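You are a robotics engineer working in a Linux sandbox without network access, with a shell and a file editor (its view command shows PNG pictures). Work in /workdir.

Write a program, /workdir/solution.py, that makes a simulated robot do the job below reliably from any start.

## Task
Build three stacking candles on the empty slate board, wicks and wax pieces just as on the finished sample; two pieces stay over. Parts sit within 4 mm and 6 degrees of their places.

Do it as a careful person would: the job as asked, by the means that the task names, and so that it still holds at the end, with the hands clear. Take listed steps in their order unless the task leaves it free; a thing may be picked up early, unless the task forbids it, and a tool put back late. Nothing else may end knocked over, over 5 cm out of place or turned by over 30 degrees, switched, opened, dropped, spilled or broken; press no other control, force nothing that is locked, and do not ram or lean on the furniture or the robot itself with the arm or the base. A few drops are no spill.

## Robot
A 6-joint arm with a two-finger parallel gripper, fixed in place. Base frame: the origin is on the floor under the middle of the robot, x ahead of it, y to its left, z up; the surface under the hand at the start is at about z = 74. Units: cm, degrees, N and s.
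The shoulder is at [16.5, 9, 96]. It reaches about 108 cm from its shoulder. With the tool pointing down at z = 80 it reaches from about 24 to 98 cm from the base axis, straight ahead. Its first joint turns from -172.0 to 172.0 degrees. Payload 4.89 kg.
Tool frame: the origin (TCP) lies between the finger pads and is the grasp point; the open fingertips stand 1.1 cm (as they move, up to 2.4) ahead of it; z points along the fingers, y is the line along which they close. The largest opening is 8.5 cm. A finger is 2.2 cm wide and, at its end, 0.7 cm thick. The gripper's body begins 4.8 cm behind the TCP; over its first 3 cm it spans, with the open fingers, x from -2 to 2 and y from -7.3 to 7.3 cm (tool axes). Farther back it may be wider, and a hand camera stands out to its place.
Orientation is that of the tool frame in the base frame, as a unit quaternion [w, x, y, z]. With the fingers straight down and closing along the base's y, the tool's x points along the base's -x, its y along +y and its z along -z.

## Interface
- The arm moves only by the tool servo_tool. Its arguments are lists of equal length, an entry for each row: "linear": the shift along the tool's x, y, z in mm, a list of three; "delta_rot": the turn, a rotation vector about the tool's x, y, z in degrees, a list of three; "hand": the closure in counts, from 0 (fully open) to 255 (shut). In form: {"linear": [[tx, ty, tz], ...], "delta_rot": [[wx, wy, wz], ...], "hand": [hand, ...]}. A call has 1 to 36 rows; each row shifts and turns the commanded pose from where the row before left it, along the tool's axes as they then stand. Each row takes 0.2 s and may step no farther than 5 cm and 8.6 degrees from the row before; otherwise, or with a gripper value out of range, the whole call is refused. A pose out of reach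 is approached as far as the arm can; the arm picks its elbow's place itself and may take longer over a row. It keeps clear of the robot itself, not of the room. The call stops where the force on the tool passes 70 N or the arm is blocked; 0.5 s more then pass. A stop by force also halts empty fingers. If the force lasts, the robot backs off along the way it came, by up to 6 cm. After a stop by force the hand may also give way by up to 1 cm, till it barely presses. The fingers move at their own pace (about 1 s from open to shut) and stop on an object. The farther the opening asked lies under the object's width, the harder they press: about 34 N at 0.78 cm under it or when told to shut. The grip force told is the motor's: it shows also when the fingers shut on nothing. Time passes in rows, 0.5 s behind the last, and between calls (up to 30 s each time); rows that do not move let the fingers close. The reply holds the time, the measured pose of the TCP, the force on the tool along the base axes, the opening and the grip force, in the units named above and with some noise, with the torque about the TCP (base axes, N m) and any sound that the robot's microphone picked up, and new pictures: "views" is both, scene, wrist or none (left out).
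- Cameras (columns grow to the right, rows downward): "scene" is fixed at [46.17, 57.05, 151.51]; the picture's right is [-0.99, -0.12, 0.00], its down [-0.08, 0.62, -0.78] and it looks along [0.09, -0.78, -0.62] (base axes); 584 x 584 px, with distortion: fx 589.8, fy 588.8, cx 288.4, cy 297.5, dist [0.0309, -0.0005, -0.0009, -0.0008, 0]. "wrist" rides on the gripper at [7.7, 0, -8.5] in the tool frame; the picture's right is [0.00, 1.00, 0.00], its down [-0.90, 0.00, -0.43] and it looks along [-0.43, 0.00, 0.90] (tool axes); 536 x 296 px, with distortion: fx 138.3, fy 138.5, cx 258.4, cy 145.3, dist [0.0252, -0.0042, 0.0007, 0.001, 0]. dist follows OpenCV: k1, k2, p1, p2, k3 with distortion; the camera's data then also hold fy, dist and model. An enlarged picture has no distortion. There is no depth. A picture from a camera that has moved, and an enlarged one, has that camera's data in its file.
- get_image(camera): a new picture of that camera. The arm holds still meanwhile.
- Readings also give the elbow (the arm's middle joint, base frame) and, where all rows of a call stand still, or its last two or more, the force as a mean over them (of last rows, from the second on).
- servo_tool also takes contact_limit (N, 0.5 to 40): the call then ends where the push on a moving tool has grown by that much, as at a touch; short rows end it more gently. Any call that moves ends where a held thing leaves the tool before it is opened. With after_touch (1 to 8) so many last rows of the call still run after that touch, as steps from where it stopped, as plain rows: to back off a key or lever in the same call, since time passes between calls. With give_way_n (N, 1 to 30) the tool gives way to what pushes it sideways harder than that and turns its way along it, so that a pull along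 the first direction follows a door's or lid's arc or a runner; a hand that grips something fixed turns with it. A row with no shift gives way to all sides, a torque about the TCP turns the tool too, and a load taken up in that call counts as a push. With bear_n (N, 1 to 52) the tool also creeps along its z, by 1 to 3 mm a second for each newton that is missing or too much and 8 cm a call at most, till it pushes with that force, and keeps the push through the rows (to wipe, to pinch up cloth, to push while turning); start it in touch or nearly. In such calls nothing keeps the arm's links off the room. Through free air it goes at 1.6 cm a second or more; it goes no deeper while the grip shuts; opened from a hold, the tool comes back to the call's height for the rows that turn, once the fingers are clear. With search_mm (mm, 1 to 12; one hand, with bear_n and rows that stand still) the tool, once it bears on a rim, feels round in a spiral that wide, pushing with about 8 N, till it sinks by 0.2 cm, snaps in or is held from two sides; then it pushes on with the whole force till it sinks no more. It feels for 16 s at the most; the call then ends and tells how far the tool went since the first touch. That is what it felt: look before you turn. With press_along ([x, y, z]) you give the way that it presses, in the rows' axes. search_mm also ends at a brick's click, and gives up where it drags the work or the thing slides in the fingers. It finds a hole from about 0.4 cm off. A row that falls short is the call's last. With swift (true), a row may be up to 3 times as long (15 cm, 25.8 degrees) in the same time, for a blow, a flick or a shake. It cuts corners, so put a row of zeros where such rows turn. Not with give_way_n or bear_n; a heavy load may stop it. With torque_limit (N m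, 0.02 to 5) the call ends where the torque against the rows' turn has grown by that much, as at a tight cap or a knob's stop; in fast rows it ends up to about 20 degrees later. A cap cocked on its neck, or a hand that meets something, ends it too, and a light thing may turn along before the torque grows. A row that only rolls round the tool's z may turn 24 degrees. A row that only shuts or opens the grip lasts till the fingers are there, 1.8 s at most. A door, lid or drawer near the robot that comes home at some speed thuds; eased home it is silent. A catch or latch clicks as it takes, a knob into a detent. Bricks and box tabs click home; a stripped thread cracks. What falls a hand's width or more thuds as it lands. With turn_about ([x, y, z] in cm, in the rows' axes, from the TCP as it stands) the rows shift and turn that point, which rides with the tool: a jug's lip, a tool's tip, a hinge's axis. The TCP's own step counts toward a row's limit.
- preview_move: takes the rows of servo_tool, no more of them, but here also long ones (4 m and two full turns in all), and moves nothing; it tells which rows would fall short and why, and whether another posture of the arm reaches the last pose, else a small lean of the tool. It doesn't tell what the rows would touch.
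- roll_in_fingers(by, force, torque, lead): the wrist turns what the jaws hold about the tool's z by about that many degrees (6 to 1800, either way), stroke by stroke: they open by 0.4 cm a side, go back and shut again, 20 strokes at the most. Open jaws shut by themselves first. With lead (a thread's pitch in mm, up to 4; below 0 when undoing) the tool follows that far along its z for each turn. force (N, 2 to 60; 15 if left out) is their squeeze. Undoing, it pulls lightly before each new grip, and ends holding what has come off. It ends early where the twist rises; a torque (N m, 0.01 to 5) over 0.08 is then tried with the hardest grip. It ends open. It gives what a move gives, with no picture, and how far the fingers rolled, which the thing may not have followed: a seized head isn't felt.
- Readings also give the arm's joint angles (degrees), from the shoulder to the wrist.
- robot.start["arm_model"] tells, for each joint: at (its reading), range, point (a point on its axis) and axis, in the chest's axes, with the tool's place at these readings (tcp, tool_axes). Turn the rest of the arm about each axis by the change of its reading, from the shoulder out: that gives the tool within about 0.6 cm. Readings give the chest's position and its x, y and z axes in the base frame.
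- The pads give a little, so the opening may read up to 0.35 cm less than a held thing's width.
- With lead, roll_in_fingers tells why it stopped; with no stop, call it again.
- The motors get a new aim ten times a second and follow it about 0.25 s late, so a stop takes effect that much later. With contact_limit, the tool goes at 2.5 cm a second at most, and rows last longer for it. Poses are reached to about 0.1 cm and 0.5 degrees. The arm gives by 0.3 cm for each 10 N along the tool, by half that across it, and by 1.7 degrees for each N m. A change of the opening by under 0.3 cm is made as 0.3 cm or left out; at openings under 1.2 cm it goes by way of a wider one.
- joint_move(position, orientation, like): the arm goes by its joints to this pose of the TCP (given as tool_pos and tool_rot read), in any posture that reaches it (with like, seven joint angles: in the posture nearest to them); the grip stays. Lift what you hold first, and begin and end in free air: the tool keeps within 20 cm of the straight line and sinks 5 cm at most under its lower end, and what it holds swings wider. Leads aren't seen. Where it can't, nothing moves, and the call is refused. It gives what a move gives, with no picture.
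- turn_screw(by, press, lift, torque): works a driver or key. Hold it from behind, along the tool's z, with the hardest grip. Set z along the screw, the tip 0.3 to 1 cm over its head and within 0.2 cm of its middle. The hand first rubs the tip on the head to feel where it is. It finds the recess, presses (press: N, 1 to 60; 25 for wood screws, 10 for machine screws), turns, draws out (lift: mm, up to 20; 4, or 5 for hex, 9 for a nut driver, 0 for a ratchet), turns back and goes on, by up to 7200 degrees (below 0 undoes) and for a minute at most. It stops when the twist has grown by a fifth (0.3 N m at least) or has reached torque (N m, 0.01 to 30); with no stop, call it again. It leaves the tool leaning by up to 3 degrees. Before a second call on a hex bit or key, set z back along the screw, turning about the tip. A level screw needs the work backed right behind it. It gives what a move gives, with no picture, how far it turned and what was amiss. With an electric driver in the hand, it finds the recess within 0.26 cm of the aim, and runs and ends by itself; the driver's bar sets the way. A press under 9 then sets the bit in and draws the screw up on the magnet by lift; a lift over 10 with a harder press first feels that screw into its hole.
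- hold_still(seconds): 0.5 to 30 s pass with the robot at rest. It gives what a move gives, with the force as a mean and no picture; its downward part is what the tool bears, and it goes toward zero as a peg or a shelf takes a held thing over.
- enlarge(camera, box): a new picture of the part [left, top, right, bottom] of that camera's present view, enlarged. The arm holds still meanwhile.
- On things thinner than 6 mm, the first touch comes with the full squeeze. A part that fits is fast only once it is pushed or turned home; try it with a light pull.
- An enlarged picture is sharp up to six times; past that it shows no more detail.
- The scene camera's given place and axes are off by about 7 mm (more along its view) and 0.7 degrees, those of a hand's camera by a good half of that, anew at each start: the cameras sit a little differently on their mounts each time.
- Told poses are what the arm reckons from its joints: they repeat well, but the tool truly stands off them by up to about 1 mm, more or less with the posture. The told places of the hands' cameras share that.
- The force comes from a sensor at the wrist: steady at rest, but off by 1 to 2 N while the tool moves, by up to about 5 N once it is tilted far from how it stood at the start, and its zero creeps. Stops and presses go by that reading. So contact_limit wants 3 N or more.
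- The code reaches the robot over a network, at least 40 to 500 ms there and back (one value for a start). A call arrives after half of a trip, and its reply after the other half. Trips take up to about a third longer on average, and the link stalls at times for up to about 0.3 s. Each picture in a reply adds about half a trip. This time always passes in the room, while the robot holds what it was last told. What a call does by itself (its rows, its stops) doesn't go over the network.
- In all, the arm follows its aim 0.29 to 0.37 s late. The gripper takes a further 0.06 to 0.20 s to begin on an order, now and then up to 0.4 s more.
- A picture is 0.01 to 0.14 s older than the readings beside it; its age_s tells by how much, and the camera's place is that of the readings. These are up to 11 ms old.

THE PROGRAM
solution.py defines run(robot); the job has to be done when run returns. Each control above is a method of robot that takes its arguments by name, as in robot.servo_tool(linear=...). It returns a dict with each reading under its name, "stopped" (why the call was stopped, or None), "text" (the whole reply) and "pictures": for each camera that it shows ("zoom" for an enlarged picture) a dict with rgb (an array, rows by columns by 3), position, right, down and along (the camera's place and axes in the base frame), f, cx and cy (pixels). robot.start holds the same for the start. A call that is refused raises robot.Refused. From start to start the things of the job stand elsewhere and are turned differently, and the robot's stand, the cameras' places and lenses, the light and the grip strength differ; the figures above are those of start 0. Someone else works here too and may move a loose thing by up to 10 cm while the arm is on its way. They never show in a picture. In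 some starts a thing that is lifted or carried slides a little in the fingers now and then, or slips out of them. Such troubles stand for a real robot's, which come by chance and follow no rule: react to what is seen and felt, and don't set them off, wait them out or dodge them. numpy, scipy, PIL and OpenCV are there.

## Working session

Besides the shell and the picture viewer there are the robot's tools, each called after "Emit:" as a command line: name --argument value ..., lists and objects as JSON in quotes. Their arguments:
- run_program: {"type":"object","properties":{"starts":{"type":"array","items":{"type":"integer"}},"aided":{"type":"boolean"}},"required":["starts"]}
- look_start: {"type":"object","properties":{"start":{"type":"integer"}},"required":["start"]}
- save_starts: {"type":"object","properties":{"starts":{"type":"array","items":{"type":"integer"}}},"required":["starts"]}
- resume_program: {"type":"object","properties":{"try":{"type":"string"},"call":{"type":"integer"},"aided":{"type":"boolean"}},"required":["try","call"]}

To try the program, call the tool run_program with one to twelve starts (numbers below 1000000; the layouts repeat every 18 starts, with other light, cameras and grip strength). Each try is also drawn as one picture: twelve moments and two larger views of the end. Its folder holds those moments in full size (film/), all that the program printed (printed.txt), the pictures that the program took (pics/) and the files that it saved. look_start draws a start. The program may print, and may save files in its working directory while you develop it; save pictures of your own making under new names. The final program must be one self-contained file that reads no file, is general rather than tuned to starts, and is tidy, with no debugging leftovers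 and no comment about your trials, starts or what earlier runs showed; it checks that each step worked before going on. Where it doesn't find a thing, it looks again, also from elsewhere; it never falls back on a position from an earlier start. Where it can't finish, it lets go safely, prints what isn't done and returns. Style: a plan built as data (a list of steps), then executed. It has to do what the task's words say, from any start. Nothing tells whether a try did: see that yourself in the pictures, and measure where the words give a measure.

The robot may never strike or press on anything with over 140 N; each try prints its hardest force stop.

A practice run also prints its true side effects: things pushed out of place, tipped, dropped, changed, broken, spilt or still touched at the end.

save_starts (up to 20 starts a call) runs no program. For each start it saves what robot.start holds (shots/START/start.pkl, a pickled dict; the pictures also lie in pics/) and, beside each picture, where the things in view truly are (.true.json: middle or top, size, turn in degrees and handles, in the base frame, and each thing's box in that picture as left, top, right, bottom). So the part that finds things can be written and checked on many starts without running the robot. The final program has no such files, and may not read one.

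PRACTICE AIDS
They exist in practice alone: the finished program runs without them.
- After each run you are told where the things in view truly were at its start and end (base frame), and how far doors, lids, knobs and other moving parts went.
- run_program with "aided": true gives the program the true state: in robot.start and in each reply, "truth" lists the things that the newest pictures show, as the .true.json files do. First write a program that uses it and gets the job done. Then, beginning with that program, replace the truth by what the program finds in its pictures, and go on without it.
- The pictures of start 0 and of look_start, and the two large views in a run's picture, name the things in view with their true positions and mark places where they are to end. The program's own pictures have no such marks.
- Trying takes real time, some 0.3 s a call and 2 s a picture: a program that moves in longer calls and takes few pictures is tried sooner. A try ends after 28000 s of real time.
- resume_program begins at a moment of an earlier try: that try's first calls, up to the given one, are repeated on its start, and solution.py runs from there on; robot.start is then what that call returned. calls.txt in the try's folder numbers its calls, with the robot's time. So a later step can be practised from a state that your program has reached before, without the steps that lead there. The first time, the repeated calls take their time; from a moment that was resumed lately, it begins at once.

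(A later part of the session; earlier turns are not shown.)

Emit:
run_program --starts '[9009,9010,9011,9012,9013,9014,9015,9016,9017,9000,9005,9007]'

```text
start 9009: the program ran to its end; ended at 993 s after 596 calls; force stops 0; side effects: none; picture: runs/034_start9009/film.png
truly, at the start (base frame, cm): slate candle board middle [56.8, -50.4, 75.2], turned 39.0 degrees; short wooden wick middle [67.0, -31.3, 81.9], turned -131.0 degrees; blue wax disc middle [33.8, -56.2, 74.8], turned 82.0 degrees; cream wax cube middle [53.0, -25.4, 75.7], turned 94.0 degrees; red ribbed wax drum middle [50.9, -34.4, 75.4], turned 145.0 degrees; yellow wax cone middle [21.2, -55.2, 75.8], turned -117.0 degrees; long wooden wick middle [70.8, -34.1, 84.7], turned -131.0 degrees; green wax cube middle [76.0, -40.6, 75.7], turned -70.0 degrees; cream wax ball middle [25.5, -73.0, 75.9], turned 38.0 degrees; yellow ribbed wax drum middle [29.4, -43.9, 75.4], turned -61.0 degrees; blue wax cube middle [92.4, -17.0, 75.7], turned 170.0 degrees; pink wax ball middle [65.3, -18.2, 75.9], turned -82.0 degrees; medium wooden wick middle [63.2, -28.1, 83.2], turned -131.0 degrees; purple ribbed wax drum middle [29.6, -63.3, 75.4], turned 26.0 degrees; yellow wax disc middle [81.2, -21.3, 74.8], turned -108.0 degrees; green wax ball middle [74.5, -11.0, 75.9], turned -121.0 degrees
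truly, at the end (base frame, cm): slate candle board middle [56.8, -50.4, 75.2], turned 39.0 degrees; short wooden wick middle [49.4, -56.3, 81.9], turned -133.0 degrees; blue wax disc middle [49.3, -56.2, 77.2], turned 77.0 degrees; cream wax cube middle [49.4, -56.3, 79.7], turned 84.0 degrees; red ribbed wax drum middle [49.4, -56.4, 82.8], turned 159.0 degrees; yellow wax cone middle [49.3, -56.3, 86.0], turned -123.0 degrees; long wooden wick middle [56.7, -50.3, 84.8], turned -137.0 degrees; green wax cube middle [56.7, -50.3, 78.1], turned -96.0 degrees; cream wax ball middle [56.8, -50.4, 81.7], turned 47.0 degrees; yellow ribbed wax drum middle [56.8, -50.3, 85.0], turned -81.0 degrees; blue wax cube middle [56.7, -50.3, 88.1], turned 174.0 degrees; pink wax ball middle [56.7, -50.4, 91.7], turned -92.0 degrees; medium wooden wick middle [64.1, -44.3, 83.3], turned -130.0 degrees; purple ribbed wax drum middle [64.0, -44.3, 77.8], turned 9.0 degrees; yellow wax disc middle [64.1, -44.2, 80.0], turned -143.0 degrees; green wax ball middle [64.1, -44.3, 82.7], turned -126.0 degrees
The three candles are built.

start 9010: the program ran to its end; ended at 1026 s after 623 calls; force stops 0; side effects: none; picture: runs/034_start9010/film.png
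truly, at the start (base frame, cm): slate candle board middle [61.2, -49.2, 75.2], turned -134.0 degrees; short wooden wick middle [77.5, -37.1, 81.9], turned -136.0 degrees; blue wax disc middle [26.0, -80.8, 74.8], turned -132.0 degrees; cream wax cube middle [76.6, -13.1, 75.7], turned 37.0 degrees; red ribbed wax drum middle [75.7, -55.9, 75.4], turned 148.0 degrees; yellow wax cone middle [39.3, -66.9, 75.8], turned 35.0 degrees; long wooden wick middle [81.1, -40.2, 84.7], turned -136.0 degrees; green wax cube middle [95.6, -23.0, 75.7], turned -127.0 degrees; cream wax ball middle [35.9, -74.6, 75.9], turned -9.0 degrees; yellow ribbed wax drum middle [43.2, -58.5, 75.4], turned 77.0 degrees; blue wax cube middle [88.6, -6.3, 75.7], turned 113.0 degrees; pink wax ball middle [61.5, -26.3, 75.9], turned -179.0 degrees; medium wooden wick middle [74.1, -33.6, 83.2], turned -136.0 degrees; purple ribbed wax drum middle [66.0, -65.6, 75.4], turned 164.0 degrees; yellow wax disc middle [94.3, -35.7, 74.8], turned 161.0 degrees; green wax ball middle [70.2, -27.7, 75.9], turned -138.0 degrees
truly, at the end (base frame, cm): slate candle board middle [61.2, -49.2, 75.2], turned -134.0 degrees; blue wax disc middle [67.7, -42.4, 77.2], turned -132.0 degrees; cream wax cube middle [67.9, -42.5, 79.7], turned 0.0 degrees; red ribbed wax drum middle [67.8, -42.4, 82.8], turned 135.0 degrees; yellow wax cone middle [67.8, -42.4, 86.0], turned 35.0 degrees; green wax cube middle [61.2, -49.2, 78.1], turned -90.0 degrees; cream wax ball middle [61.3, -49.2, 81.7], turned 6.0 degrees; yellow ribbed wax drum middle [61.2, -49.2, 85.0], turned 45.0 degrees; blue wax cube middle [61.1, -49.2, 88.1], turned 91.0 degrees; pink wax ball middle [61.3, -49.2, 91.7], turned -178.0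 degrees; medium wooden wick middle [54.5, -56.0, 83.3], turned -146.0 degrees; yellow wax disc middle [54.5, -55.9, 80.0], turned 177.0 degrees; green wax ball middle [54.6, -55.9, 82.7], turned -137.0 degrees; cream wax hexagon middle [54.5, -56.0, 85.7], turned 165.0 degrees; red wax cone middle [54.4, -55.9, 88.6], turned 31.0 degrees; blue wax ball middle [54.3, -41.6, 75.9], turned -135.0 degrees
The three candles are built.

start 9011: the program ran to its end; ended at 1224 s after 718 calls; force stops 0; side effects: none; picture: runs/034_start9011/film.png
truly, at the start (base frame, cm): slate candle board middle [61.4, -58.3, 75.2], turned 51.0 degrees; short wooden wick middle [68.0, -36.4, 81.9], turned -129.0 degrees; blue wax disc middle [46.5, -52.8, 74.8], turned 22.0 degrees; cream wax cube middle [55.5, -30.2, 75.7], turned 43.0 degrees; red ribbed wax drum middle [84.8, -7.9, 75.4], turned 79.0 degrees; yellow wax cone middle [18.6, -76.3, 75.8], turned 153.0 degrees; long wooden wick middle [71.9, -39.0, 84.7], turned -129.0 degrees; green wax cube middle [87.1, -33.8, 75.7], turned 59.0 degrees; cream wax ball middle [29.3, -72.5, 75.9], turned -68.0 degrees; yellow ribbed wax drum middle [39.2, -48.2, 75.4], turned 159.0 degrees; blue wax cube middle [69.3, -17.9, 75.7], turned 171.0 degrees; pink wax ball middle [56.7, -44.0, 75.9], turned -127.0 degrees; medium wooden wick middle [64.1, -33.2, 83.2], turned -129.0 degrees; purple ribbed wax drum middle [25.6, -65.6, 75.4], turned 92.0 degrees; yellow wax disc middle [81.1, -21.1, 74.8], turned 65.0 degrees; green wax ball middle [64.0, -22.9, 75.9], turned -132.0 degrees
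truly, at the end (base frame, cm): slate candle board middle [59.4, -56.7, 75.2], turned 51.0 degrees; short wooden wick middle [53.4, -64.1, 81.9], turned -124.0 degrees; blue wax disc middle [53.3, -64.0, 77.2], turned 31.0 degrees; cream wax cube middle [53.4, -64.1, 79.7], turned 6.0 degrees; red ribbed wax drum middle [53.3, -64.1, 82.8], turned 81.0 degrees; yellow wax cone middle [53.3, -64.0, 86.0], turned 159.0 degrees; green wax cube middle [59.4, -56.7, 78.1], turned 96.0 degrees; cream wax ball middle [59.4, -56.7, 81.7], turned -62.0 degrees; yellow ribbed wax drum middle [59.5, -56.7, 85.0], turned 171.0 degrees; blue wax cube middle [59.3, -56.7, 88.1], turned -174.0 degrees; pink wax ball middle [59.4, -56.7, 91.7], turned -121.0 degrees; medium wooden wick middle [65.3, -49.3, 83.2], turned -122.0 degrees; purple ribbed wax drum middle [65.3, -49.3, 77.8], turned 81.0 degrees; yellow wax disc middle [65.3, -49.3, 80.0], turned 72.0 degrees; green wax ball middle [65.2, -49.3, 82.7], turned -126.0 degrees; cream wax hexagon middle [65.3, -49.3, 85.7], turned 51.0 degrees
Trouble with 'put the disc, piece 1, on candle 1': the hand did not arrive (stopped in row 5: the held thing left the tool; the commanded pose is now the measured one).
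Trouble with 'put the hexagon, piece 4, on candle 3': the hand did not arrive (stopped in row 6: the held thing left the tool; the commanded pose is now the measured one).
The three candles are built.

start 9012: the program ran to its end; ended at 1244 s after 630 calls; force stops 0; side effects: none; picture: runs/034_start9012/film.png
truly, at the start (base frame, cm): slate candle board middle [58.6, -33.8, 75.2], turned -134.0 degrees; short wooden wick middle [74.8, -19.0, 81.9], turned -129.0 degrees; blue wax disc middle [35.9, -39.4, 74.8], turned 112.0 degrees; cream wax cube middle [62.6, -11.3, 75.7], turned -82.0 degrees; red ribbed wax drum middle [89.9, -23.1, 75.4], turned -138.0 degrees; yellow wax cone middle [29.3, -47.9, 75.8], turned -155.0 degrees; long wooden wick middle [78.8, -21.6, 84.7], turned -129.0 degrees; green wax cube middle [81.5, 6.0, 75.7], turned -5.0 degrees; cream wax ball middle [26.3, -71.7, 75.9], turned -120.0 degrees; yellow ribbed wax drum middle [67.9, -40.7, 75.4], turned 93.0 degrees; blue wax cube middle [93.0, 0.1, 75.7], turned 148.0 degrees; pink wax ball middle [57.3, -18.5, 75.9], turned 149.0 degrees; medium wooden wick middle [71.0, -15.9, 83.2], turned -129.0 degrees; purple ribbed wax drum middle [33.6, -57.1, 75.4], turned 124.0 degrees; yellow wax disc middle [94.9, -15.9, 74.8], turned 116.0 degrees; green wax ball middle [69.1, -6.1, 75.9], turned -63.0 degrees
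truly, at the end (base frame, cm): slate candle board middle [58.6, -33.8, 75.2], turned -134.0 degrees; blue wax disc middle [65.2, -26.9, 77.2], turned 113.0 degrees; cream wax cube middle [65.2, -27.0, 79.7], turned -89.0 degrees; red ribbed wax drum middle [65.2, -27.1, 82.8], turned -134.0 degrees; yellow wax cone middle [65.2, -26.9, 86.0], turned -153.0 degrees; green wax cube middle [58.6, -33.7, 78.1], turned 0.0 degrees; cream wax ball middle [58.6, -33.8, 81.7], turned -134.0 degrees; yellow ribbed wax drum middle [58.6, -33.9, 85.0], turned 75.0 degrees; blue wax cube middle [58.6, -33.8, 88.1], turned -180.0 degrees; pink wax ball middle [58.7, -33.8, 91.7], turned 165.0 degrees; medium wooden wick middle [52.0, -40.6, 83.2], turned -127.0 degrees; yellow wax disc middle [51.9, -40.6, 80.0], turned 117.0 degrees; green wax ball middle [51.9, -40.6, 82.7], turned -62.0 degrees; cream wax hexagon middle [52.0, -40.6, 85.7], turned 106.0 degrees; red wax cone middle [51.9, -40.5, 88.6], turned -96.0 degrees; blue wax ball middle [50.8, -23.9, 75.9], turned -135.0 degrees
The three candles are built.

start 9013: the program ran to its end; ended at 1002 s after 624 calls; force stops 0; side effects: none; picture: runs/034_start9013/film.png
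truly, at the start (base frame, cm): slate candle board middle [61.8, -43.8, 75.2], turned -135.0 degrees; short wooden wick middle [79.1, -29.4, 81.9], turned -141.0 degrees; blue wax disc middle [28.9, -58.0, 74.8], turned 126.0 degrees; cream wax cube middle [65.1, -21.7, 75.7], turned 109.0 degrees; red ribbed wax drum middle [79.4, -46.0, 75.4], turned -78.0 degrees; yellow wax cone middle [27.5, -69.6, 75.8], turned -169.0 degrees; long wooden wick middle [82.4, -32.8, 84.7], turned -141.0 degrees; green wax cube middle [73.5, -16.4, 75.7], turned 77.0 degrees; cream wax ball middle [69.8, -54.2, 75.9], turned -131.0 degrees; yellow ribbed wax drum middle [48.6, -41.4, 75.4], turned 38.0 degrees; blue wax cube middle [100.9, -10.8, 75.7], turned -32.0 degrees; pink wax ball middle [60.3, -28.0, 75.9], turned -65.0 degrees; medium wooden wick middle [76.0, -25.6, 83.2], turned -141.0 degrees; purple ribbed wax drum middle [40.3, -59.0, 75.4], turned -105.0 degrees; yellow wax disc middle [102.5, -20.8, 74.8], turned 18.0 degrees; green wax ball middle [86.8, -11.1, 75.9], turned -85.0 degrees
truly, at the end (base frame, cm): slate candle board middle [61.8, -43.8, 75.2], turned -135.0 degrees; short wooden wick middle [68.5, -37.0, 81.9], turned -141.0 degrees; blue wax disc middle [68.4, -36.9, 77.2], turned 126.0 degrees; cream wax cube middle [68.4, -36.9, 79.7], turned 180.0 degrees; red ribbed wax drum middle [68.5, -37.1, 82.8], turned -75.0 degrees; yellow wax cone middle [68.5, -37.0, 86.0], turned -169.0 degrees; long wooden wick middle [61.8, -43.8, 84.8], turned -141.0 degrees; green wax cube middle [61.8, -43.8, 78.1], turned 90.0 degrees; cream wax ball middle [61.8, -43.8, 81.7], turned -130.0 degrees; yellow ribbed wax drum middle [61.7, -43.8, 85.0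], turned 75.0 degrees; blue wax cube middle [61.8, -43.7, 88.1], turned -89.0 degrees; pink wax ball middle [61.7, -43.7, 91.7], turned -65.0 degrees; medium wooden wick middle [55.0, -50.5, 83.3], turned -143.0 degrees; purple ribbed wax drum middle [55.1, -50.5, 77.8], turned -104.0 degrees; yellow wax disc middle [55.0, -50.5, 80.0], turned 17.0 degrees; green wax ball middle [55.0, -50.4, 82.7], turned -86.0 degrees
The three candles are built.

start 9014: the program ran to its end; ended at 1044 s after 633 calls; force stops 0; side effects: none; picture: runs/034_start9014/film.png
truly, at the start (base frame, cm): slate candle board middle [58.3, -55.1, 75.2], turned -138.0 degrees; short wooden wick middle [77.3, -43.1, 81.9], turned -150.0 degrees; blue wax disc middle [39.2, -68.5, 74.8], turned -152.0 degrees; cream wax cube middle [72.9, -59.8, 75.7], turned -60.0 degrees; red ribbed wax drum middle [84.8, -36.5, 75.4], turned 99.0 degrees; yellow wax cone middle [59.8, -70.8, 75.8], turned -8.0 degrees; long wooden wick middle [80.0, -46.9, 84.7], turned -150.0 degrees; green wax cube middle [85.0, -18.5, 75.7], turned -62.0 degrees; cream wax ball middle [25.2, -83.2, 75.9], turned -133.0 degrees; yellow ribbed wax drum middle [33.8, -77.5, 75.4], turned -127.0 degrees; blue wax cube middle [57.9, -38.0, 75.7], turned -52.0 degrees; pink wax ball middle [77.0, -21.9, 75.9], turned -32.0 degrees; medium wooden wick middle [74.8, -38.8, 83.2], turned -150.0 degrees; purple ribbed wax drum middle [25.6, -70.5, 75.4], turned -3.0 degrees; yellow wax disc middle [99.3, -32.0, 74.8], turned 149.0 degrees; green wax ball middle [67.8, -28.2, 75.9], turned -136.0 degrees
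truly, at the end (base frame, cm): slate candle board middle [58.3, -55.1, 75.2], turned -138.0 degrees; blue wax disc middle [65.3, -48.7, 77.2], turned -154.0 degrees; cream wax cube middle [65.3, -48.8, 79.7], turned -93.0 degrees; red ribbed wax drum middle [65.4, -48.7, 82.8], turned 72.0 degrees; yellow wax cone middle [65.3, -48.6, 86.0], turned -40.0 degrees; long wooden wick middle [58.2, -55.1, 84.8], turned -148.0 degrees; green wax cube middle [58.3, -55.0, 78.1], turned -92.0 degrees; cream wax ball middle [58.3, -55.1, 81.7], turned -136.0 degrees; yellow ribbed wax drum middle [58.2, -55.0, 85.0], turned -139.0 degrees; blue wax cube middle [58.2, -55.0, 88.1], turned -93.0 degrees; pink wax ball middle [58.3, -55.1, 91.7], turned -35.0 degrees; medium wooden wick middle [51.2, -61.5, 83.3], turned -150.0 degrees; purple ribbed wax drum middle [51.2, -61.5, 77.8], turned 12.0 degrees; yellow wax disc middle [51.1, -61.4, 80.0], turned 162.0 degrees; green wax ball middle [51.2, -61.5, 82.7], turned -148.0 degrees; cream wax hexagon middle [51.3, -61.5, 85.7], turned 162.0 degrees
The three candles are built.

start 9015: the program ran to its end; ended at 1032 s after 629 calls; force stops 0; side effects: none; picture: runs/034_start9015/film.png
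truly, at the start (base frame, cm): slate candle board middle [63.9, -45.3, 75.2], turned -136.0 degrees; short wooden wick middle [79.0, -31.3, 81.9], turned -142.0 degrees; blue wax disc middle [43.9, -48.0, 74.8], turned -179.0 degrees; cream wax cube middle [79.9, -45.4, 75.7], turned -97.0 degrees; red ribbed wax drum middle [87.5, -25.9, 75.4], turned 176.0 degrees; yellow wax cone middle [40.9, -63.7, 75.8], turned -105.0 degrees; long wooden wick middle [82.2, -34.8, 84.7], turned -142.0 degrees; green wax cube middle [83.8, -7.7, 75.7], turned -57.0 degrees; cream wax ball middle [36.0, -70.7, 75.9], turned -42.0 degrees; yellow ribbed wax drum middle [46.9, -36.0, 75.4], turned 44.0 degrees; blue wax cube middle [92.4, -13.2, 75.7], turned 133.0 degrees; pink wax ball middle [67.0, -24.2, 75.9], turned 158.0 degrees; medium wooden wick middle [75.9, -27.4, 83.2], turned -142.0 degrees; purple ribbed wax drum middle [30.0, -62.3, 75.4], turned -148.0 degrees; yellow wax disc middle [94.0, -31.9, 74.8], turned 62.0 degrees; green wax ball middle [62.4, -19.2, 75.9], turned 129.0 degrees
truly, at the end (base frame, cm): slate candle board middle [63.9, -45.3, 75.2], turned -136.0 degrees; blue wax disc middle [70.6, -38.6, 77.2], turned 180.0 degrees; cream wax cube middle [70.8, -38.6, 79.7], turned -91.0 degrees; red ribbed wax drum middle [70.9, -38.7, 82.8], turned 164.0 degrees; yellow wax cone middle [70.7, -38.6, 86.0], turned -106.0 degrees; green wax cube middle [63.9, -45.3, 78.1], turned -90.0 degrees; cream wax ball middle [63.9, -45.3, 81.7], turned -43.0 degrees; yellow ribbed wax drum middle [64.0, -45.3, 85.0], turned 44.0 degrees; blue wax cube middle [63.9, -45.3, 88.1], turned 89.0 degrees; pink wax ball middle [64.0, -45.3, 91.7], turned 156.0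 degrees; medium wooden wick middle [57.1, -51.8, 83.2], turned -143.0 degrees; purple ribbed wax drum middle [57.1, -51.9, 77.8], turned -136.0 degrees; yellow wax disc middle [57.0, -51.8, 80.0], turned 75.0 degrees; green wax ball middle [57.0, -51.8, 82.7], turned 128.0 degrees; cream wax hexagon middle [57.1, -51.8, 85.7], turned -76.0 degrees; red wax cone middle [57.0, -51.9, 88.6], turned -166.0 degrees
The three candles are built.

start 9016: the program ran to its end; ended at 1018 s after 629 calls; force stops 0; side effects: none; picture: runs/034_start9016/film.png
truly, at the start (base frame, cm): slate candle board middle [70.4, -50.5, 75.2], turned 38.0 degrees; short wooden wick middle [80.9, -30.9, 81.9], turned -132.0 degrees; blue wax disc middle [51.8, -49.2, 74.8], turned 62.0 degrees; cream wax cube middle [66.0, -21.4, 75.7], turned -98.0 degrees; red ribbed wax drum middle [93.1, -31.7, 75.4], turned -125.0 degrees; yellow wax cone middle [33.0, -54.7, 75.8], turned -106.0 degrees; long wooden wick middle [84.7, -33.7, 84.7], turned -132.0 degrees; green wax cube middle [59.5, -26.9, 75.7], turned -162.0 degrees; cream wax ball middle [25.0, -64.0, 75.9], turned -129.0 degrees; yellow ribbed wax drum middle [47.9, -38.9, 75.4], turned -117.0 degrees; blue wax cube middle [87.4, -3.9, 75.7], turned 129.0 degrees; pink wax ball middle [56.5, -42.5, 75.9], turned -176.0 degrees; medium wooden wick middle [77.2, -27.6, 83.2], turned -132.0 degrees; purple ribbed wax drum middle [47.5, -58.4, 75.4], turned -130.0 degrees; yellow wax disc middle [94.3, -21.9, 74.8], turned -113.0 degrees; green wax ball middle [80.3, -9.5, 75.9], turned 45.0 degrees
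truly, at the end (base frame, cm): slate candle board middle [68.0, -47.3, 75.2], turned 37.0 degrees; blue wax disc middle [75.5, -41.5, 77.2], turned 22.0 degrees; cream wax cube middle [75.6, -41.5, 79.7], turned -98.0 degrees; red ribbed wax drum middle [75.6, -41.6, 82.8], turned -143.0 degrees; yellow wax cone middle [75.6, -41.6, 86.0], turned -115.0 degrees; green wax cube middle [67.9, -47.2, 78.1], turned 172.0 degrees; cream wax ball middle [68.0, -47.3, 81.7], turned -137.0 degrees; yellow ribbed wax drum middle [68.0, -47.2, 85.0], turned -142.0 degrees; blue wax cube middle [67.9, -47.2, 88.1], turned 82.0 degrees; pink wax ball middle [68.0, -47.4, 91.7], turned -169.0 degrees; medium wooden wick middle [60.3, -53.0, 83.3], turned -140.0 degrees; purple ribbed wax drum middle [60.3, -53.0, 77.8], turned -113.0 degrees; yellow wax disc middle [60.2, -53.0, 80.0], turned -111.0 degrees; green wax ball middle [60.4, -52.9, 82.7], turned 37.0 degrees; cream wax hexagon middle [60.3, -52.9, 85.7], turned -23.0 degrees; red wax cone middle [60.2, -52.9, 88.6], turned -50.0 degrees
The three candles are built.

start 9017: the program ran to its end; ended at 1097 s after 628 calls; force stops 0; side effects: none; picture: runs/034_start9017/film.png
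truly, at the start (base frame, cm): slate candle board middle [68.3, -39.9, 75.2], turned -136.0 degrees; short wooden wick middle [81.1, -24.0, 81.9], turned -134.0 degrees; blue wax disc middle [50.4, -51.8, 74.8], turned -137.0 degrees; cream wax cube middle [79.3, -46.2, 75.7], turned -94.0 degrees; red ribbed wax drum middle [89.1, -32.7, 75.4], turned -138.0 degrees; yellow wax cone middle [27.1, -68.9, 75.8], turned 57.0 degrees; long wooden wick middle [84.8, -27.0, 84.7], turned -134.0 degrees; green wax cube middle [92.4, -3.5, 75.7], turned 53.0 degrees; cream wax ball middle [34.5, -54.6, 75.9], turned -29.0 degrees; yellow ribbed wax drum middle [39.0, -46.0, 75.4], turned 135.0 degrees; blue wax cube middle [101.7, -6.7, 75.7], turned -90.0 degrees; pink wax ball middle [69.3, -23.0, 75.9], turned -114.0 degrees; medium wooden wick middle [77.5, -20.6, 83.2], turned -134.0 degrees; purple ribbed wax drum middle [23.8, -60.5, 75.4], turned 156.0 degrees; yellow wax disc middle [96.7, -18.1, 74.8], turned 81.0 degrees; green wax ball middle [79.8, -8.2, 75.9], turned -97.0 degrees
truly, at the end (base frame, cm): slate candle board middle [68.3, -39.9, 75.2], turned -136.0 degrees; short wooden wick middle [75.0, -33.3, 82.0], turned -133.0 degrees; blue wax disc middle [75.0, -33.2, 77.2], turned -122.0 degrees; cream wax cube middle [75.1, -33.3, 79.7], turned -90.0 degrees; red ribbed wax drum middle [75.1, -33.2, 82.8], turned -166.0 degrees; yellow wax cone middle [75.1, -33.2, 86.0], turned 57.0 degrees; long wooden wick middle [68.3, -39.9, 84.9], turned -134.0 degrees; green wax cube middle [68.2, -39.9, 78.1], turned 89.0 degrees; cream wax ball middle [68.3, -39.9, 81.7], turned -30.0 degrees; yellow ribbed wax drum middle [68.3, -39.8, 85.0],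 turned 104.0 degrees; blue wax cube middle [68.3, -39.9, 88.1], turned -91.0 degrees; pink wax ball middle [68.3, -39.9, 91.7], turned -115.0 degrees; medium wooden wick middle [61.5, -46.5, 83.2], turned -133.0 degrees; purple ribbed wax drum middle [61.5, -46.6, 77.8], turned 164.0 degrees; yellow wax disc middle [61.4, -46.5, 80.0], turned 95.0 degrees; green wax ball middle [61.5, -46.5, 82.7], turned -97.0 degrees
The three candles are built.

start 9000: the program ran to its end; ended at 1749 s after 803 calls; force stops 0; side effects: none; picture: runs/034_start9000/film.png
truly, at the start (base frame, cm): slate candle board middle [49.7, -37.0, 75.2], turned -135.0 degrees; short wooden wick middle [62.1, -23.0, 81.9], turned -135.0 degrees; blue wax disc middle [46.6, -58.1, 74.8], turned 48.0 degrees; cream wax cube middle [46.9, -24.2, 75.7], turned -67.0 degrees; red ribbed wax drum middle [65.2, -0.3, 75.4], turned -90.0 degrees; yellow wax cone middle [13.9, -51.8, 75.8], turned -16.0 degrees; long wooden wick middle [65.8, -26.0, 84.7], turned -135.0 degrees; green wax cube middle [58.7, -8.1, 75.7], turned 177.0 degrees; cream wax ball middle [22.0, -54.6, 75.9], turned -156.0 degrees; yellow ribbed wax drum middle [55.7, -45.9, 75.4], turned 55.0 degrees; blue wax cube middle [79.1, -4.4, 75.7], turned -138.0 degrees; pink wax ball middle [64.0, -38.1, 75.9], turned 101.0 degrees; medium wooden wick middle [58.6, -19.5, 83.2], turned -135.0 degrees; purple ribbed wax drum middle [30.5, -42.5, 75.4], turned 4.0 degrees; yellow wax disc middle [91.0, -13.3, 74.8], turned -7.0 degrees; green wax ball middle [78.7, -20.4, 75.9], turned 77.0 degrees
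truly, at the end (base frame, cm): slate candle board middle [49.7, -37.0, 75.2], turned -135.0 degrees; short wooden wick middle [56.5, -30.3, 82.0], turned -135.0 degrees; blue wax disc middle [56.4, -30.2, 77.2], turned 54.0 degrees; cream wax cube middle [56.5, -30.3, 79.7], turned 0.0 degrees; red ribbed wax drum middle [56.5, -30.3, 82.8], turned -105.0 degrees; yellow wax cone middle [56.4, -30.2, 86.0], turned 13.0 degrees; long wooden wick middle [49.7, -37.0, 84.8], turned -136.0 degrees; green wax cube middle [49.7, -37.0, 78.1], turned 180.0 degrees; cream wax ball middle [49.7, -37.0, 81.7], turned -156.0 degrees; yellow ribbed wax drum middle [49.7, -36.9, 85.0], turned 44.0 degrees; blue wax cube middle [49.7, -36.9, 88.1], turned -180.0 degrees; pink wax ball middle [49.8, -37.0, 91.7], turned 102.0 degrees; medium wooden wick middle [43.0, -43.6, 83.3], turned -133.0 degrees; purple ribbed wax drum middle [43.0, -43.7, 77.8], turned 16.0 degrees; yellow wax disc middle [42.9, -43.5, 80.0], turned -7.0 degrees; green wax ball middle [42.9, -43.6, 82.7], turned 76.0 degrees
Trouble with 'put the disc, piece 1, on candle 1': the hand did not arrive (stopped in row 6: the held thing left the tool; the commanded pose is now the measured one).
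Trouble with 'put the disc, piece 1, on candle 1': the hand did not arrive (stopped in row 6: the held thing left the tool; the commanded pose is now the measured one).
Trouble with 'put the disc, piece 1, on candle 1': there is no room for the hand.
Trouble with 'put the cube, piece 2, on candle 1': the piece has slid in the fingers.
The three candles are built.

start 9005: the program ran to its end; ended at 1248 s after 624 calls; force stops 0; side effects: none; picture: runs/034_start9005/film.png
truly, at the start (base frame, cm): slate candle board middle [56.1, -61.3, 75.2], turned 45.0 degrees; short wooden wick middle [66.2, -40.8, 81.9], turned -127.0 degrees; blue wax disc middle [37.6, -61.6, 74.8], turned -35.0 degrees; cream wax cube middle [75.0, -50.3, 75.7], turned -19.0 degrees; red ribbed wax drum middle [93.0, -34.0, 75.4], turned -73.0 degrees; yellow wax cone middle [14.8, -78.0, 75.8], turned -118.0 degrees; long wooden wick middle [70.2, -43.3, 84.7], turned -127.0 degrees; green wax cube middle [85.1, -37.7, 75.7], turned 101.0 degrees; cream wax ball middle [24.4, -71.8, 75.9], turned -140.0 degrees; yellow ribbed wax drum middle [51.6, -36.5, 75.4], turned 64.0 degrees; blue wax cube middle [74.0, -19.8, 75.7], turned 177.0 degrees; pink wax ball middle [79.7, -43.8, 75.9], turned 47.0 degrees; medium wooden wick middle [62.3, -37.9, 83.2], turned -127.0 degrees; purple ribbed wax drum middle [19.0, -65.9, 75.4], turned 63.0 degrees; yellow wax disc middle [82.4, -24.3, 74.8], turned -164.0 degrees; green wax ball middle [65.6, -24.3, 75.9], turned -131.0 degrees
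truly, at the end (base frame, cm): slate candle board middle [55.0, -60.3, 75.2], turned 45.0 degrees; blue wax disc middle [61.7, -53.5, 77.2], turned -34.0 degrees; cream wax cube middle [61.8, -53.6, 79.7], turned 0.0 degrees; red ribbed wax drum middle [61.9, -53.7, 82.8], turned -74.0 degrees; yellow wax cone middle [61.7, -53.7, 86.0], turned -118.0 degrees; green wax cube middle [55.0, -60.3, 78.1], turned 90.0 degrees; cream wax ball middle [55.0, -60.3, 81.7], turned -140.0 degrees; yellow ribbed wax drum middle [55.0, -60.3, 85.0], turned 44.0 degrees; blue wax cube middle [55.0, -60.3, 88.1], turned 180.0 degrees; pink wax ball middle [55.0, -60.3, 91.7], turned 47.0 degrees; medium wooden wick middle [48.3, -67.0, 83.2], turned -126.0 degrees; purple ribbed wax drum middle [48.3, -67.0, 77.8], turned 75.0 degrees; yellow wax disc middle [48.2, -67.0, 80.0], turned -165.0 degrees; green wax ball middle [48.2, -66.9, 82.7], turned -130.0 degrees; cream wax hexagon middle [48.3, -66.9, 85.7], turned -15.0 degrees; red wax cone middle [48.2, -66.9, 88.6], turned 107.0 degrees
The three candles are built.

start 9007: the program ran to its end; ended at 1131 s after 643 calls; force stops 0; side effects: none; picture: runs/034_start9007/film.png
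truly, at the start (base frame, cm): slate candle board middle [49.7, -37.0, 75.2], turned -135.0 degrees; short wooden wick middle [67.3, -26.0, 81.9], turned -133.0 degrees; blue wax disc middle [52.9, -51.1, 74.8], turned -173.0 degrees; cream wax cube middle [81.4, -0.7, 75.7], turned -45.0 degrees; red ribbed wax drum middle [54.4, -18.3, 75.4], turned 7.0 degrees; yellow wax cone middle [47.8, -24.8, 75.8], turned -50.0 degrees; long wooden wick middle [71.1, -28.8, 84.7], turned -133.0 degrees; green wax cube middle [74.4, 7.7, 75.7], turned -97.0 degrees; cream wax ball middle [34.8, -50.5, 75.9], turned -133.0 degrees; yellow ribbed wax drum middle [29.5, -37.1, 75.4], turned -179.0 degrees; blue wax cube middle [83.0, -21.1, 75.7], turned -134.0 degrees; pink wax ball middle [42.2, -21.1, 75.9], turned 128.0 degrees; medium wooden wick middle [63.7, -22.6, 83.2], turned -133.0 degrees; purple ribbed wax drum middle [8.4, -60.8, 75.4], turned 71.0 degrees; yellow wax disc middle [72.4, -4.7, 74.8], turned 43.0 degrees; green wax ball middle [76.4, -17.9, 75.9], turned -164.0 degrees
truly, at the end (base frame, cm): slate candle board middle [49.7, -37.0, 75.2], turned -135.0 degrees; blue wax disc middle [56.3, -30.2, 77.2], turned -174.0 degrees; cream wax cube middle [56.4, -30.3, 79.7], turned -90.0 degrees; red ribbed wax drum middle [56.4, -30.2, 82.8], turned -15.0 degrees; yellow wax cone middle [56.5, -30.2, 86.0], turned -80.0 degrees; long wooden wick middle [49.7, -37.0, 84.8], turned -132.0 degrees; green wax cube middle [49.7, -37.0, 78.1], turned -90.0 degrees; cream wax ball middle [49.8, -37.0, 81.7], turned -133.0 degrees; yellow ribbed wax drum middle [49.7, -36.9, 85.0], turned 165.0 degrees; blue wax cube middle [49.7, -37.0, 88.1], turned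 -180.0 degrees; pink wax ball middle [49.8, -36.9, 91.7], turned 143.0 degrees; medium wooden wick middle [42.9, -43.7, 83.3], turned -134.0 degrees; purple ribbed wax drum middle [43.0, -43.7, 77.8], turned 135.0 degrees; yellow wax disc middle [42.8, -43.6, 80.0], turned 58.0 degrees; green wax ball middle [43.0, -43.6, 82.7], turned -164.0 degrees; cream wax hexagon middle [43.0, -43.7, 85.7], turned -135.0 degrees
The three candles are built.
```

```bash
cd /workdir && grep -n "def numbered" -A45 src/*.py | cut -d- -f3- | cut -c1-120; cat src/g_sample.py; ls runs/034_start9016/pics | head -20
```

```text
src/c_vision.py:319:def numbered(shots, board):
    """The board's frame, turned so that the printed numbers are on its -y side."""
    def print_contrast(frame):
        patch = lattice(span(0.4, 0.1), span(0.6, 0.1), [0.0]) - [0, NUMBER_OFFSET, 0]
        contrasts = [0.0]
        for shot, socket in itertools.product(shots, SOCKETS):
            pixels = shot.project(frame.out([socket + patch + [dx, 0, 0] for dx in (0, -2.2, 2.2)]))
            if shot.shows(pixels).all() and frame.into(shot.camera.place)[1] < 15:
                number, *beside = np.log(read_at(shot.rgb, pixels).min(axis=-1).mean(axis=-1) + 6)
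                contrasts.append(np.clip(number - max(beside), 0, 0.5))
        return sum(contrasts)

    return max((board, Frame.level(board.place, board.yaw + 180)), key=print_contrast)


def roundness(view):
    """How far colour edges close in around each spot as those of a piece do, from 0 to 1."""
    dx, dy = np.gradient(cv2.GaussianBlur(view.colour, (0, 0), 0.8), view.cell, axis=(0, 1))
    edges = ((dx + 1j * dy) ** 2).sum(axis=-1) * cv2.erode(np.uint8(view.known), np.ones((5, 5)))
    edges /= abs(edges) + 0.3 ** 2
    reach = span(10 * view.cell, view.cell)
    offsets = reach[:, None] + 1j * reach
    ring = (abs(abs(offsets) - 2.2) < 0.8) * np.exp(2j * np.angle(offsets))
    return sum(cv2.filter2D(np.float32(part(edges)), -1, np.float32(part(ring)),
                            borderType=cv2.BORDER_CONSTANT) for part in (np.real, np.imag)
               ) / abs(ring).sum()


def spot_pieces(shots, table, least=0.33):
    """The places on the table where a piece may lie, the likeliest first."""
    plane = Frame(table.place + UP * 2.0, table.axes)
    views = [TopView.of([shot], plane, np.add(TABLE_SIZE, 8), 0.35) for shot in shots]
    score = np.max([roundness(view) for view in views], axis=0)
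    score *= within(*np.moveaxis(plane.into(views[0].points), -1, 0)[:2], TABLE_SIZE)
    peaks = score >= np.maximum(least, cv2.dilate(score, np.ones((15, 15))))
    return views[0].points[peaks][np.argsort(-score[peaks])] - UP * 2.0
# -------------------------------------------------------------------------- reading the sample

def view_sample(worker):
    """Finds just where the sample stands, and yields a level picture of each of its candles."""
    scene, front = worker.scene, worker.facing(worker.scene.sample)
    candles = [solid.corners() for solid in scene.sample_candles()]
    shots = [worker.arm.snap(scene.sample.out(block(BOARD_SIZE)), 1.0).behind(candles)
             for _ in worker.both_sides(scene.sample.place + UP * 7, (1, 0, 16), front, 38, 14)]
    scene.sample = locate(shots, BOARD_EDGES, scene.sample, 1.0, 3)
    for socket in scene.sample.out(SOCKETS):
        worker.face(socket + UP * 9, (-7.7, 0, 9.9), front, 45)
        yield worker.arm.snap([socket, socket + UP * 17], 3.5)


def read_stack(shot, socket):
    """For each length of wick, the stack of shapes that explains the picture best, and how well.

    A piece should show its edges and be of one colour, which differs from the one below.
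    """
    heights = np.arange(0, max(WICK_LENGTHS) - WICK_SURPLUS + 0.1, HEIGHT_STEP)
    places = socket + np.outer(heights, UP)
    edges = {shape: edge_scores([shot], Stacked(shape), [
        turn(UP * yaw) for yaw in span(shape.period / 2, 5)], places, 0.3).max(axis=0)
        for shape in SHAPES.values()}
    bearings = angle_of(shot.camera.place - socket) + span(24, 6)
    front = direction(bearings) * 2.0 + UP * HEIGHT_STEP / 2
    hues = hue_of(np.median(read_at(shot.rgb, shot.project(places[:, None] + front)), axis=1))
    stacks = {0: (0.0, [], None)}
    for level, shape in itertools.product(range(len(heights)), SHAPES.values()):
        top = level + round(shape.height / HEIGHT_STEP)
        if level in stacks and top < len(heights):
            merit, shapes, below = stacks[level]
            hue = np.median(hues[level:top], axis=0)
            patchiness = np.minimum(np.linalg.norm(hues[level:top] - hue, axis=1), 0.6).sum()
            merit += shape.height * (edges[shape][level] - 0.3) - HEIGHT_STEP * patchiness
            merit += 0 if below is None else 2 * min(np.linalg.norm(hue - below) - 0.3, 0)
            if top not in stacks or merit > stacks[top][0]:
                stacks[top] = (merit, [*shapes, shape], hue)
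    return {length: stacks[round((length - WICK_SURPLUS) / HEIGHT_STEP)][:2]
            for length in WICK_LENGTHS}


def read_turns(worker, layers):
    """Finds how the pieces with corners or ribs are turned, from the top of a candle down."""
    sample, above = worker.scene.sample, []
    for layer in reversed(layers):
        shape = layer.shape
        piece = Piece(shape, layer.colour, sample.carry(layer.seat))
        if shape.period:
            shots = [worker.arm.snap(piece.middle, 3).behind(above) for _ in worker.both_sides(
                piece.middle, (0, 0, 10), worker.facing(sample), 25, 22)]
            piece.frame = locate(shots, Stacked(shape), piece.frame, 0.3, shape.period / 2)
            layer.seat = Frame.level(layer.seat.place,
                                     TURN_STEP * round((piece.frame.yaw - sample.yaw) / TURN_STEP))
        above.append(piece.points - UP * 0.15)


def match_pieces(layers, pieces):
    """Gives each layer the loose piece of its shape and colour."""
    if len(pieces) != len(layers) + SPARE_PIECES:
        raise Failed(f"the sample shows {len(layers)} pieces and the table {len(pieces)}")
    misfit = np.array([[np.sum((layer.colour - p.colour) ** 2) + 10 * (layer.shape != p.shape)
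                        for p in pieces] for layer in layers])
    rows, columns = linear_sum_assignment(misfit)
    if misfit[rows, columns].max() > 0.62 ** 2:
        raise Failed("a piece of the sample is like none on the table")
    for layer, column in zip(layers, columns):
        layer.piece = pieces[column]


def read_sample(worker):
    """Reads which wick and which pieces make up each candle of the sample."""
    scene, shots = worker.scene, list(view_sample(worker))
    readings = [read_stack(shot, socket) for shot, socket in zip(shots, scene.sample.out(SOCKETS))]
    wicks = max(itertools.permutations(scene.wicks),
                key=lambda order: sum(r[wick.length][0] for r, wick in zip(readings, order)))
    candles = [Candle(number, wick, []) for number, wick in enumerate(wicks, 1)]
    for candle, shot, reading in zip(candles, shots, readings):
        seat = Frame(candle.socket)
        for shape in reading[candle.wick.length][1]:
            colour = colour_of([shot], shape, scene.sample.carry(seat), stacked=True)
            candle.layers.append(Layer(shape, colour, seat))
            seat = Frame(seat.place + UP * shape.height)
    match_pieces([layer for candle in candles for layer in candle.layers], scene.loose)
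    for candle in candles:
        read_turns(worker, candle.layers)
    scene.candles, scene.kit = candles, list(scene.loose)
000_scene.json
000_scene.png
000_wrist.json
000_wrist.png
003_zoom.json
003_zoom.png
006_zoom.json
006_zoom.png
008_zoom.json
008_zoom.png
011_zoom.json
011_zoom.png
013_zoom.json
013_zoom.png
016_zoom.json
016_zoom.png
018_zoom.json
018_zoom.png
020_zoom.json
020_zoom.png
```

View /workdir/runs/034_start9016/film.png

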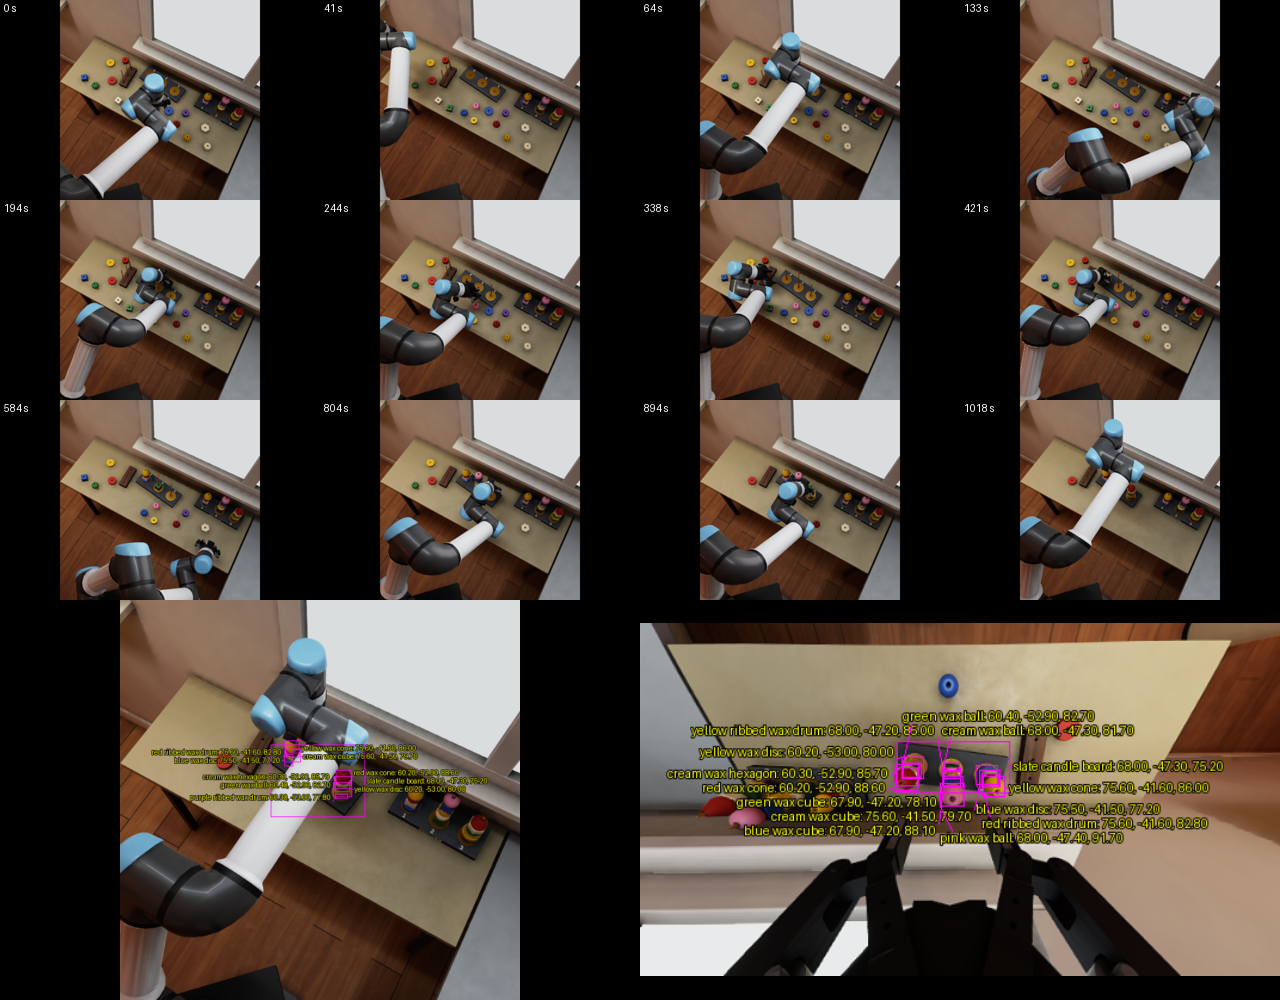

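```bash
cd /workdir && python - <<'EOF'
import cv2,glob,numpy as np
rows=[]
for r in ('034_start9016','034_start9005','033_start8026'):
    fs=sorted(glob.glob('runs/%s/pics/*_zoom.png'%r))
    ims=[cv2.imread(f) for f in (fs[1],fs[2],fs[7])]
    print([i.shape for i in ims],len(fs))
    rows.append(np.hstack([cv2.resize(i,(600,round(600*i.shape[0]/i.shape[1])))[:500] if 0 else cv2.resize(i,(600,450)) for i in ims]))
cv2.imwrite('w/a.png',np.vstack(rows))
EOF
cat w/load.py; cat runs/034_start9016/pics/006_zoom.json
```

```text
[(294, 536, 3), (294, 536, 3), (294, 536, 3)] 209
[(294, 536, 3), (294, 536, 3), (294, 536, 3)] 207
[(294, 536, 3), (294, 536, 3), (294, 536, 3)] 209
import glob,pickle,json,sys,time
import numpy as np
np.set_printoptions(precision=2,suppress=True,linewidth=200)
for _f in sorted(glob.glob('/workdir/src/[a-y]_*.py')):
    exec(compile(open(_f).read(),_f,'exec'),globals())
def truth(s):
    return {t['name']:t for t in json.load(open(f'/workdir/shots/{s}/pics/000_scene.true.json'))['things']}
def start(s): return pickle.load(open(f'/workdir/shots/{s}/start.pkl','rb'))
class _R: pass
def rawshot(f,s=10):
    d=pickle.load(open(f,'rb')); r=_R(); r.start=start(s); A=Arm(r); A.reading=d['arm']
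    s=Shot.of(d['pictures']['zoom']); s.camera.place=A.tool.place+s.camera.axes@A.lens.axes.T@A.lens.place
    return s.behind_spheres(carried(A.tool,finger_spheres(A.opening)))
def draw(shot,items=(),scale=1,text=''):
    im=shot.rgb.copy(); im[shot.hidden>0]+=[0,25,25]; im=cv2.resize(im.clip(0,255).astype('u1'),None,fx=scale,fy=scale,interpolation=cv2.INTER_CUBIC)
    for m,f in items:
        pts,_=visible_edges(shot,m,f,150); px=shot.project(f.out(pts))
        for q,ok in zip(px,shot.shows(px)):
            if ok: cv2.circle(im,tuple(int(v) for v in np.rint(((q+.5)*scale-.5)*16)),12,(0,255,255),-1,cv2.LINE_AA,4)
    cv2.putText(im,text,(5,16),0,.5,(255,255,255),3); cv2.putText(im,text,(5,16),0,.5,(0,0,0),1)
    return im
def sheet(ims,cols=3,f='/workdir/w/a.png'):
    h=max(i.shape[0] for i in ims); w=max(i.shape[1] for i in ims); o=np.zeros((h*((len(ims)+cols-1)//cols),w*cols,3),'u1')
    for k,i in enumerate(ims): o[k//cols*h:k//cols*h+i.shape[0],k%cols*w:k%cols*w+i.shape[1]]=i
    cv2.imwrite(f,o[...,::-1])
def topim(v,pts=(),scale=3):
    im=np.clip(150*np.exp(v.colour)*v.known[...,None],0,255).astype('u1').transpose(1,0,2)[::-1]; im=cv2.resize(im,None,fx=scale,fy=scale,interpolation=cv2.INTER_NEAREST)
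    for p in pts:
        q=v.frame.into(p); cv2.circle(im,(int(im.shape[1]/2+q[0]/v.cell*scale),int(im.shape[0]/2-q[1]/v.cell*scale)),3,(0,0,0),-1)
    return im
def log(d):
    d=glob.glob(f'/workdir/runs/{d}')[0]; f=open(d+'/log.pkl','rb'); out=[]
    while True:
        try: out.append(pickle.load(f))
        except EOFError: return out
def shot_of(e):
    rgb=cv2.imdecode(e['jpg'],1); _r=cv2.GaussianBlur(rgb.astype(np.float32),(0,0),.7)
    return Shot(_r,tones_of(_r),Frame(*e['cam']),e['focal'],e['centre'],np.unpackbits(e['hidden'])[:rgb.shape[0]*rgb.shape[1]].reshape(rgb.shape[:2]))
def scene_at(e):
    S=e['state']; F=lambda x: x and Frame(*x)
    sc=Scene(F(S['table']),F(S['board']),F(S['sample']),F(S['rack']),[Wick(l,F(f)) for l,f in S['wicks']])
    sc.kit=[Piece(SHAPES[n],c,F(f)) for n,c,f,_ in S['pieces']]; sc.loose=[p for p,x in zip(sc.kit,S['pieces']) if x[3]]
    sc.candles=[Candle(k+1,[w for w in sc.wicks if w.length==l][0],[Layer(sc.kit[i].shape,sc.kit[i].colour,F(f),sc.kit[i],pl) for i,f,pl in ls]) for k,(l,ls) in enumerate(S['candles'])]
    return sc
def worker_at(e):
    w=Worker.__new__(Worker); w.scene=scene_at(e); w.attempt=0; w.held=None; w.hold=None; w.arm=_R(); w.arm.shoulder=e['state']['shoulder']; w.arm.opening=e['opening']; return w
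def tr(e): return {t['name']:t for t in (e['truth'] or [])}
{"position": [37.14, -53.36, 113.43], "right": [0.7031, 0.7111, 0.0056], "down": [0.6405, -0.6367, 0.4294], "along": [0.3089, -0.2983, -0.9031], "f": 217.4, "cx": 269.1, "cy": 223.6, "age_s": 0.023}
```

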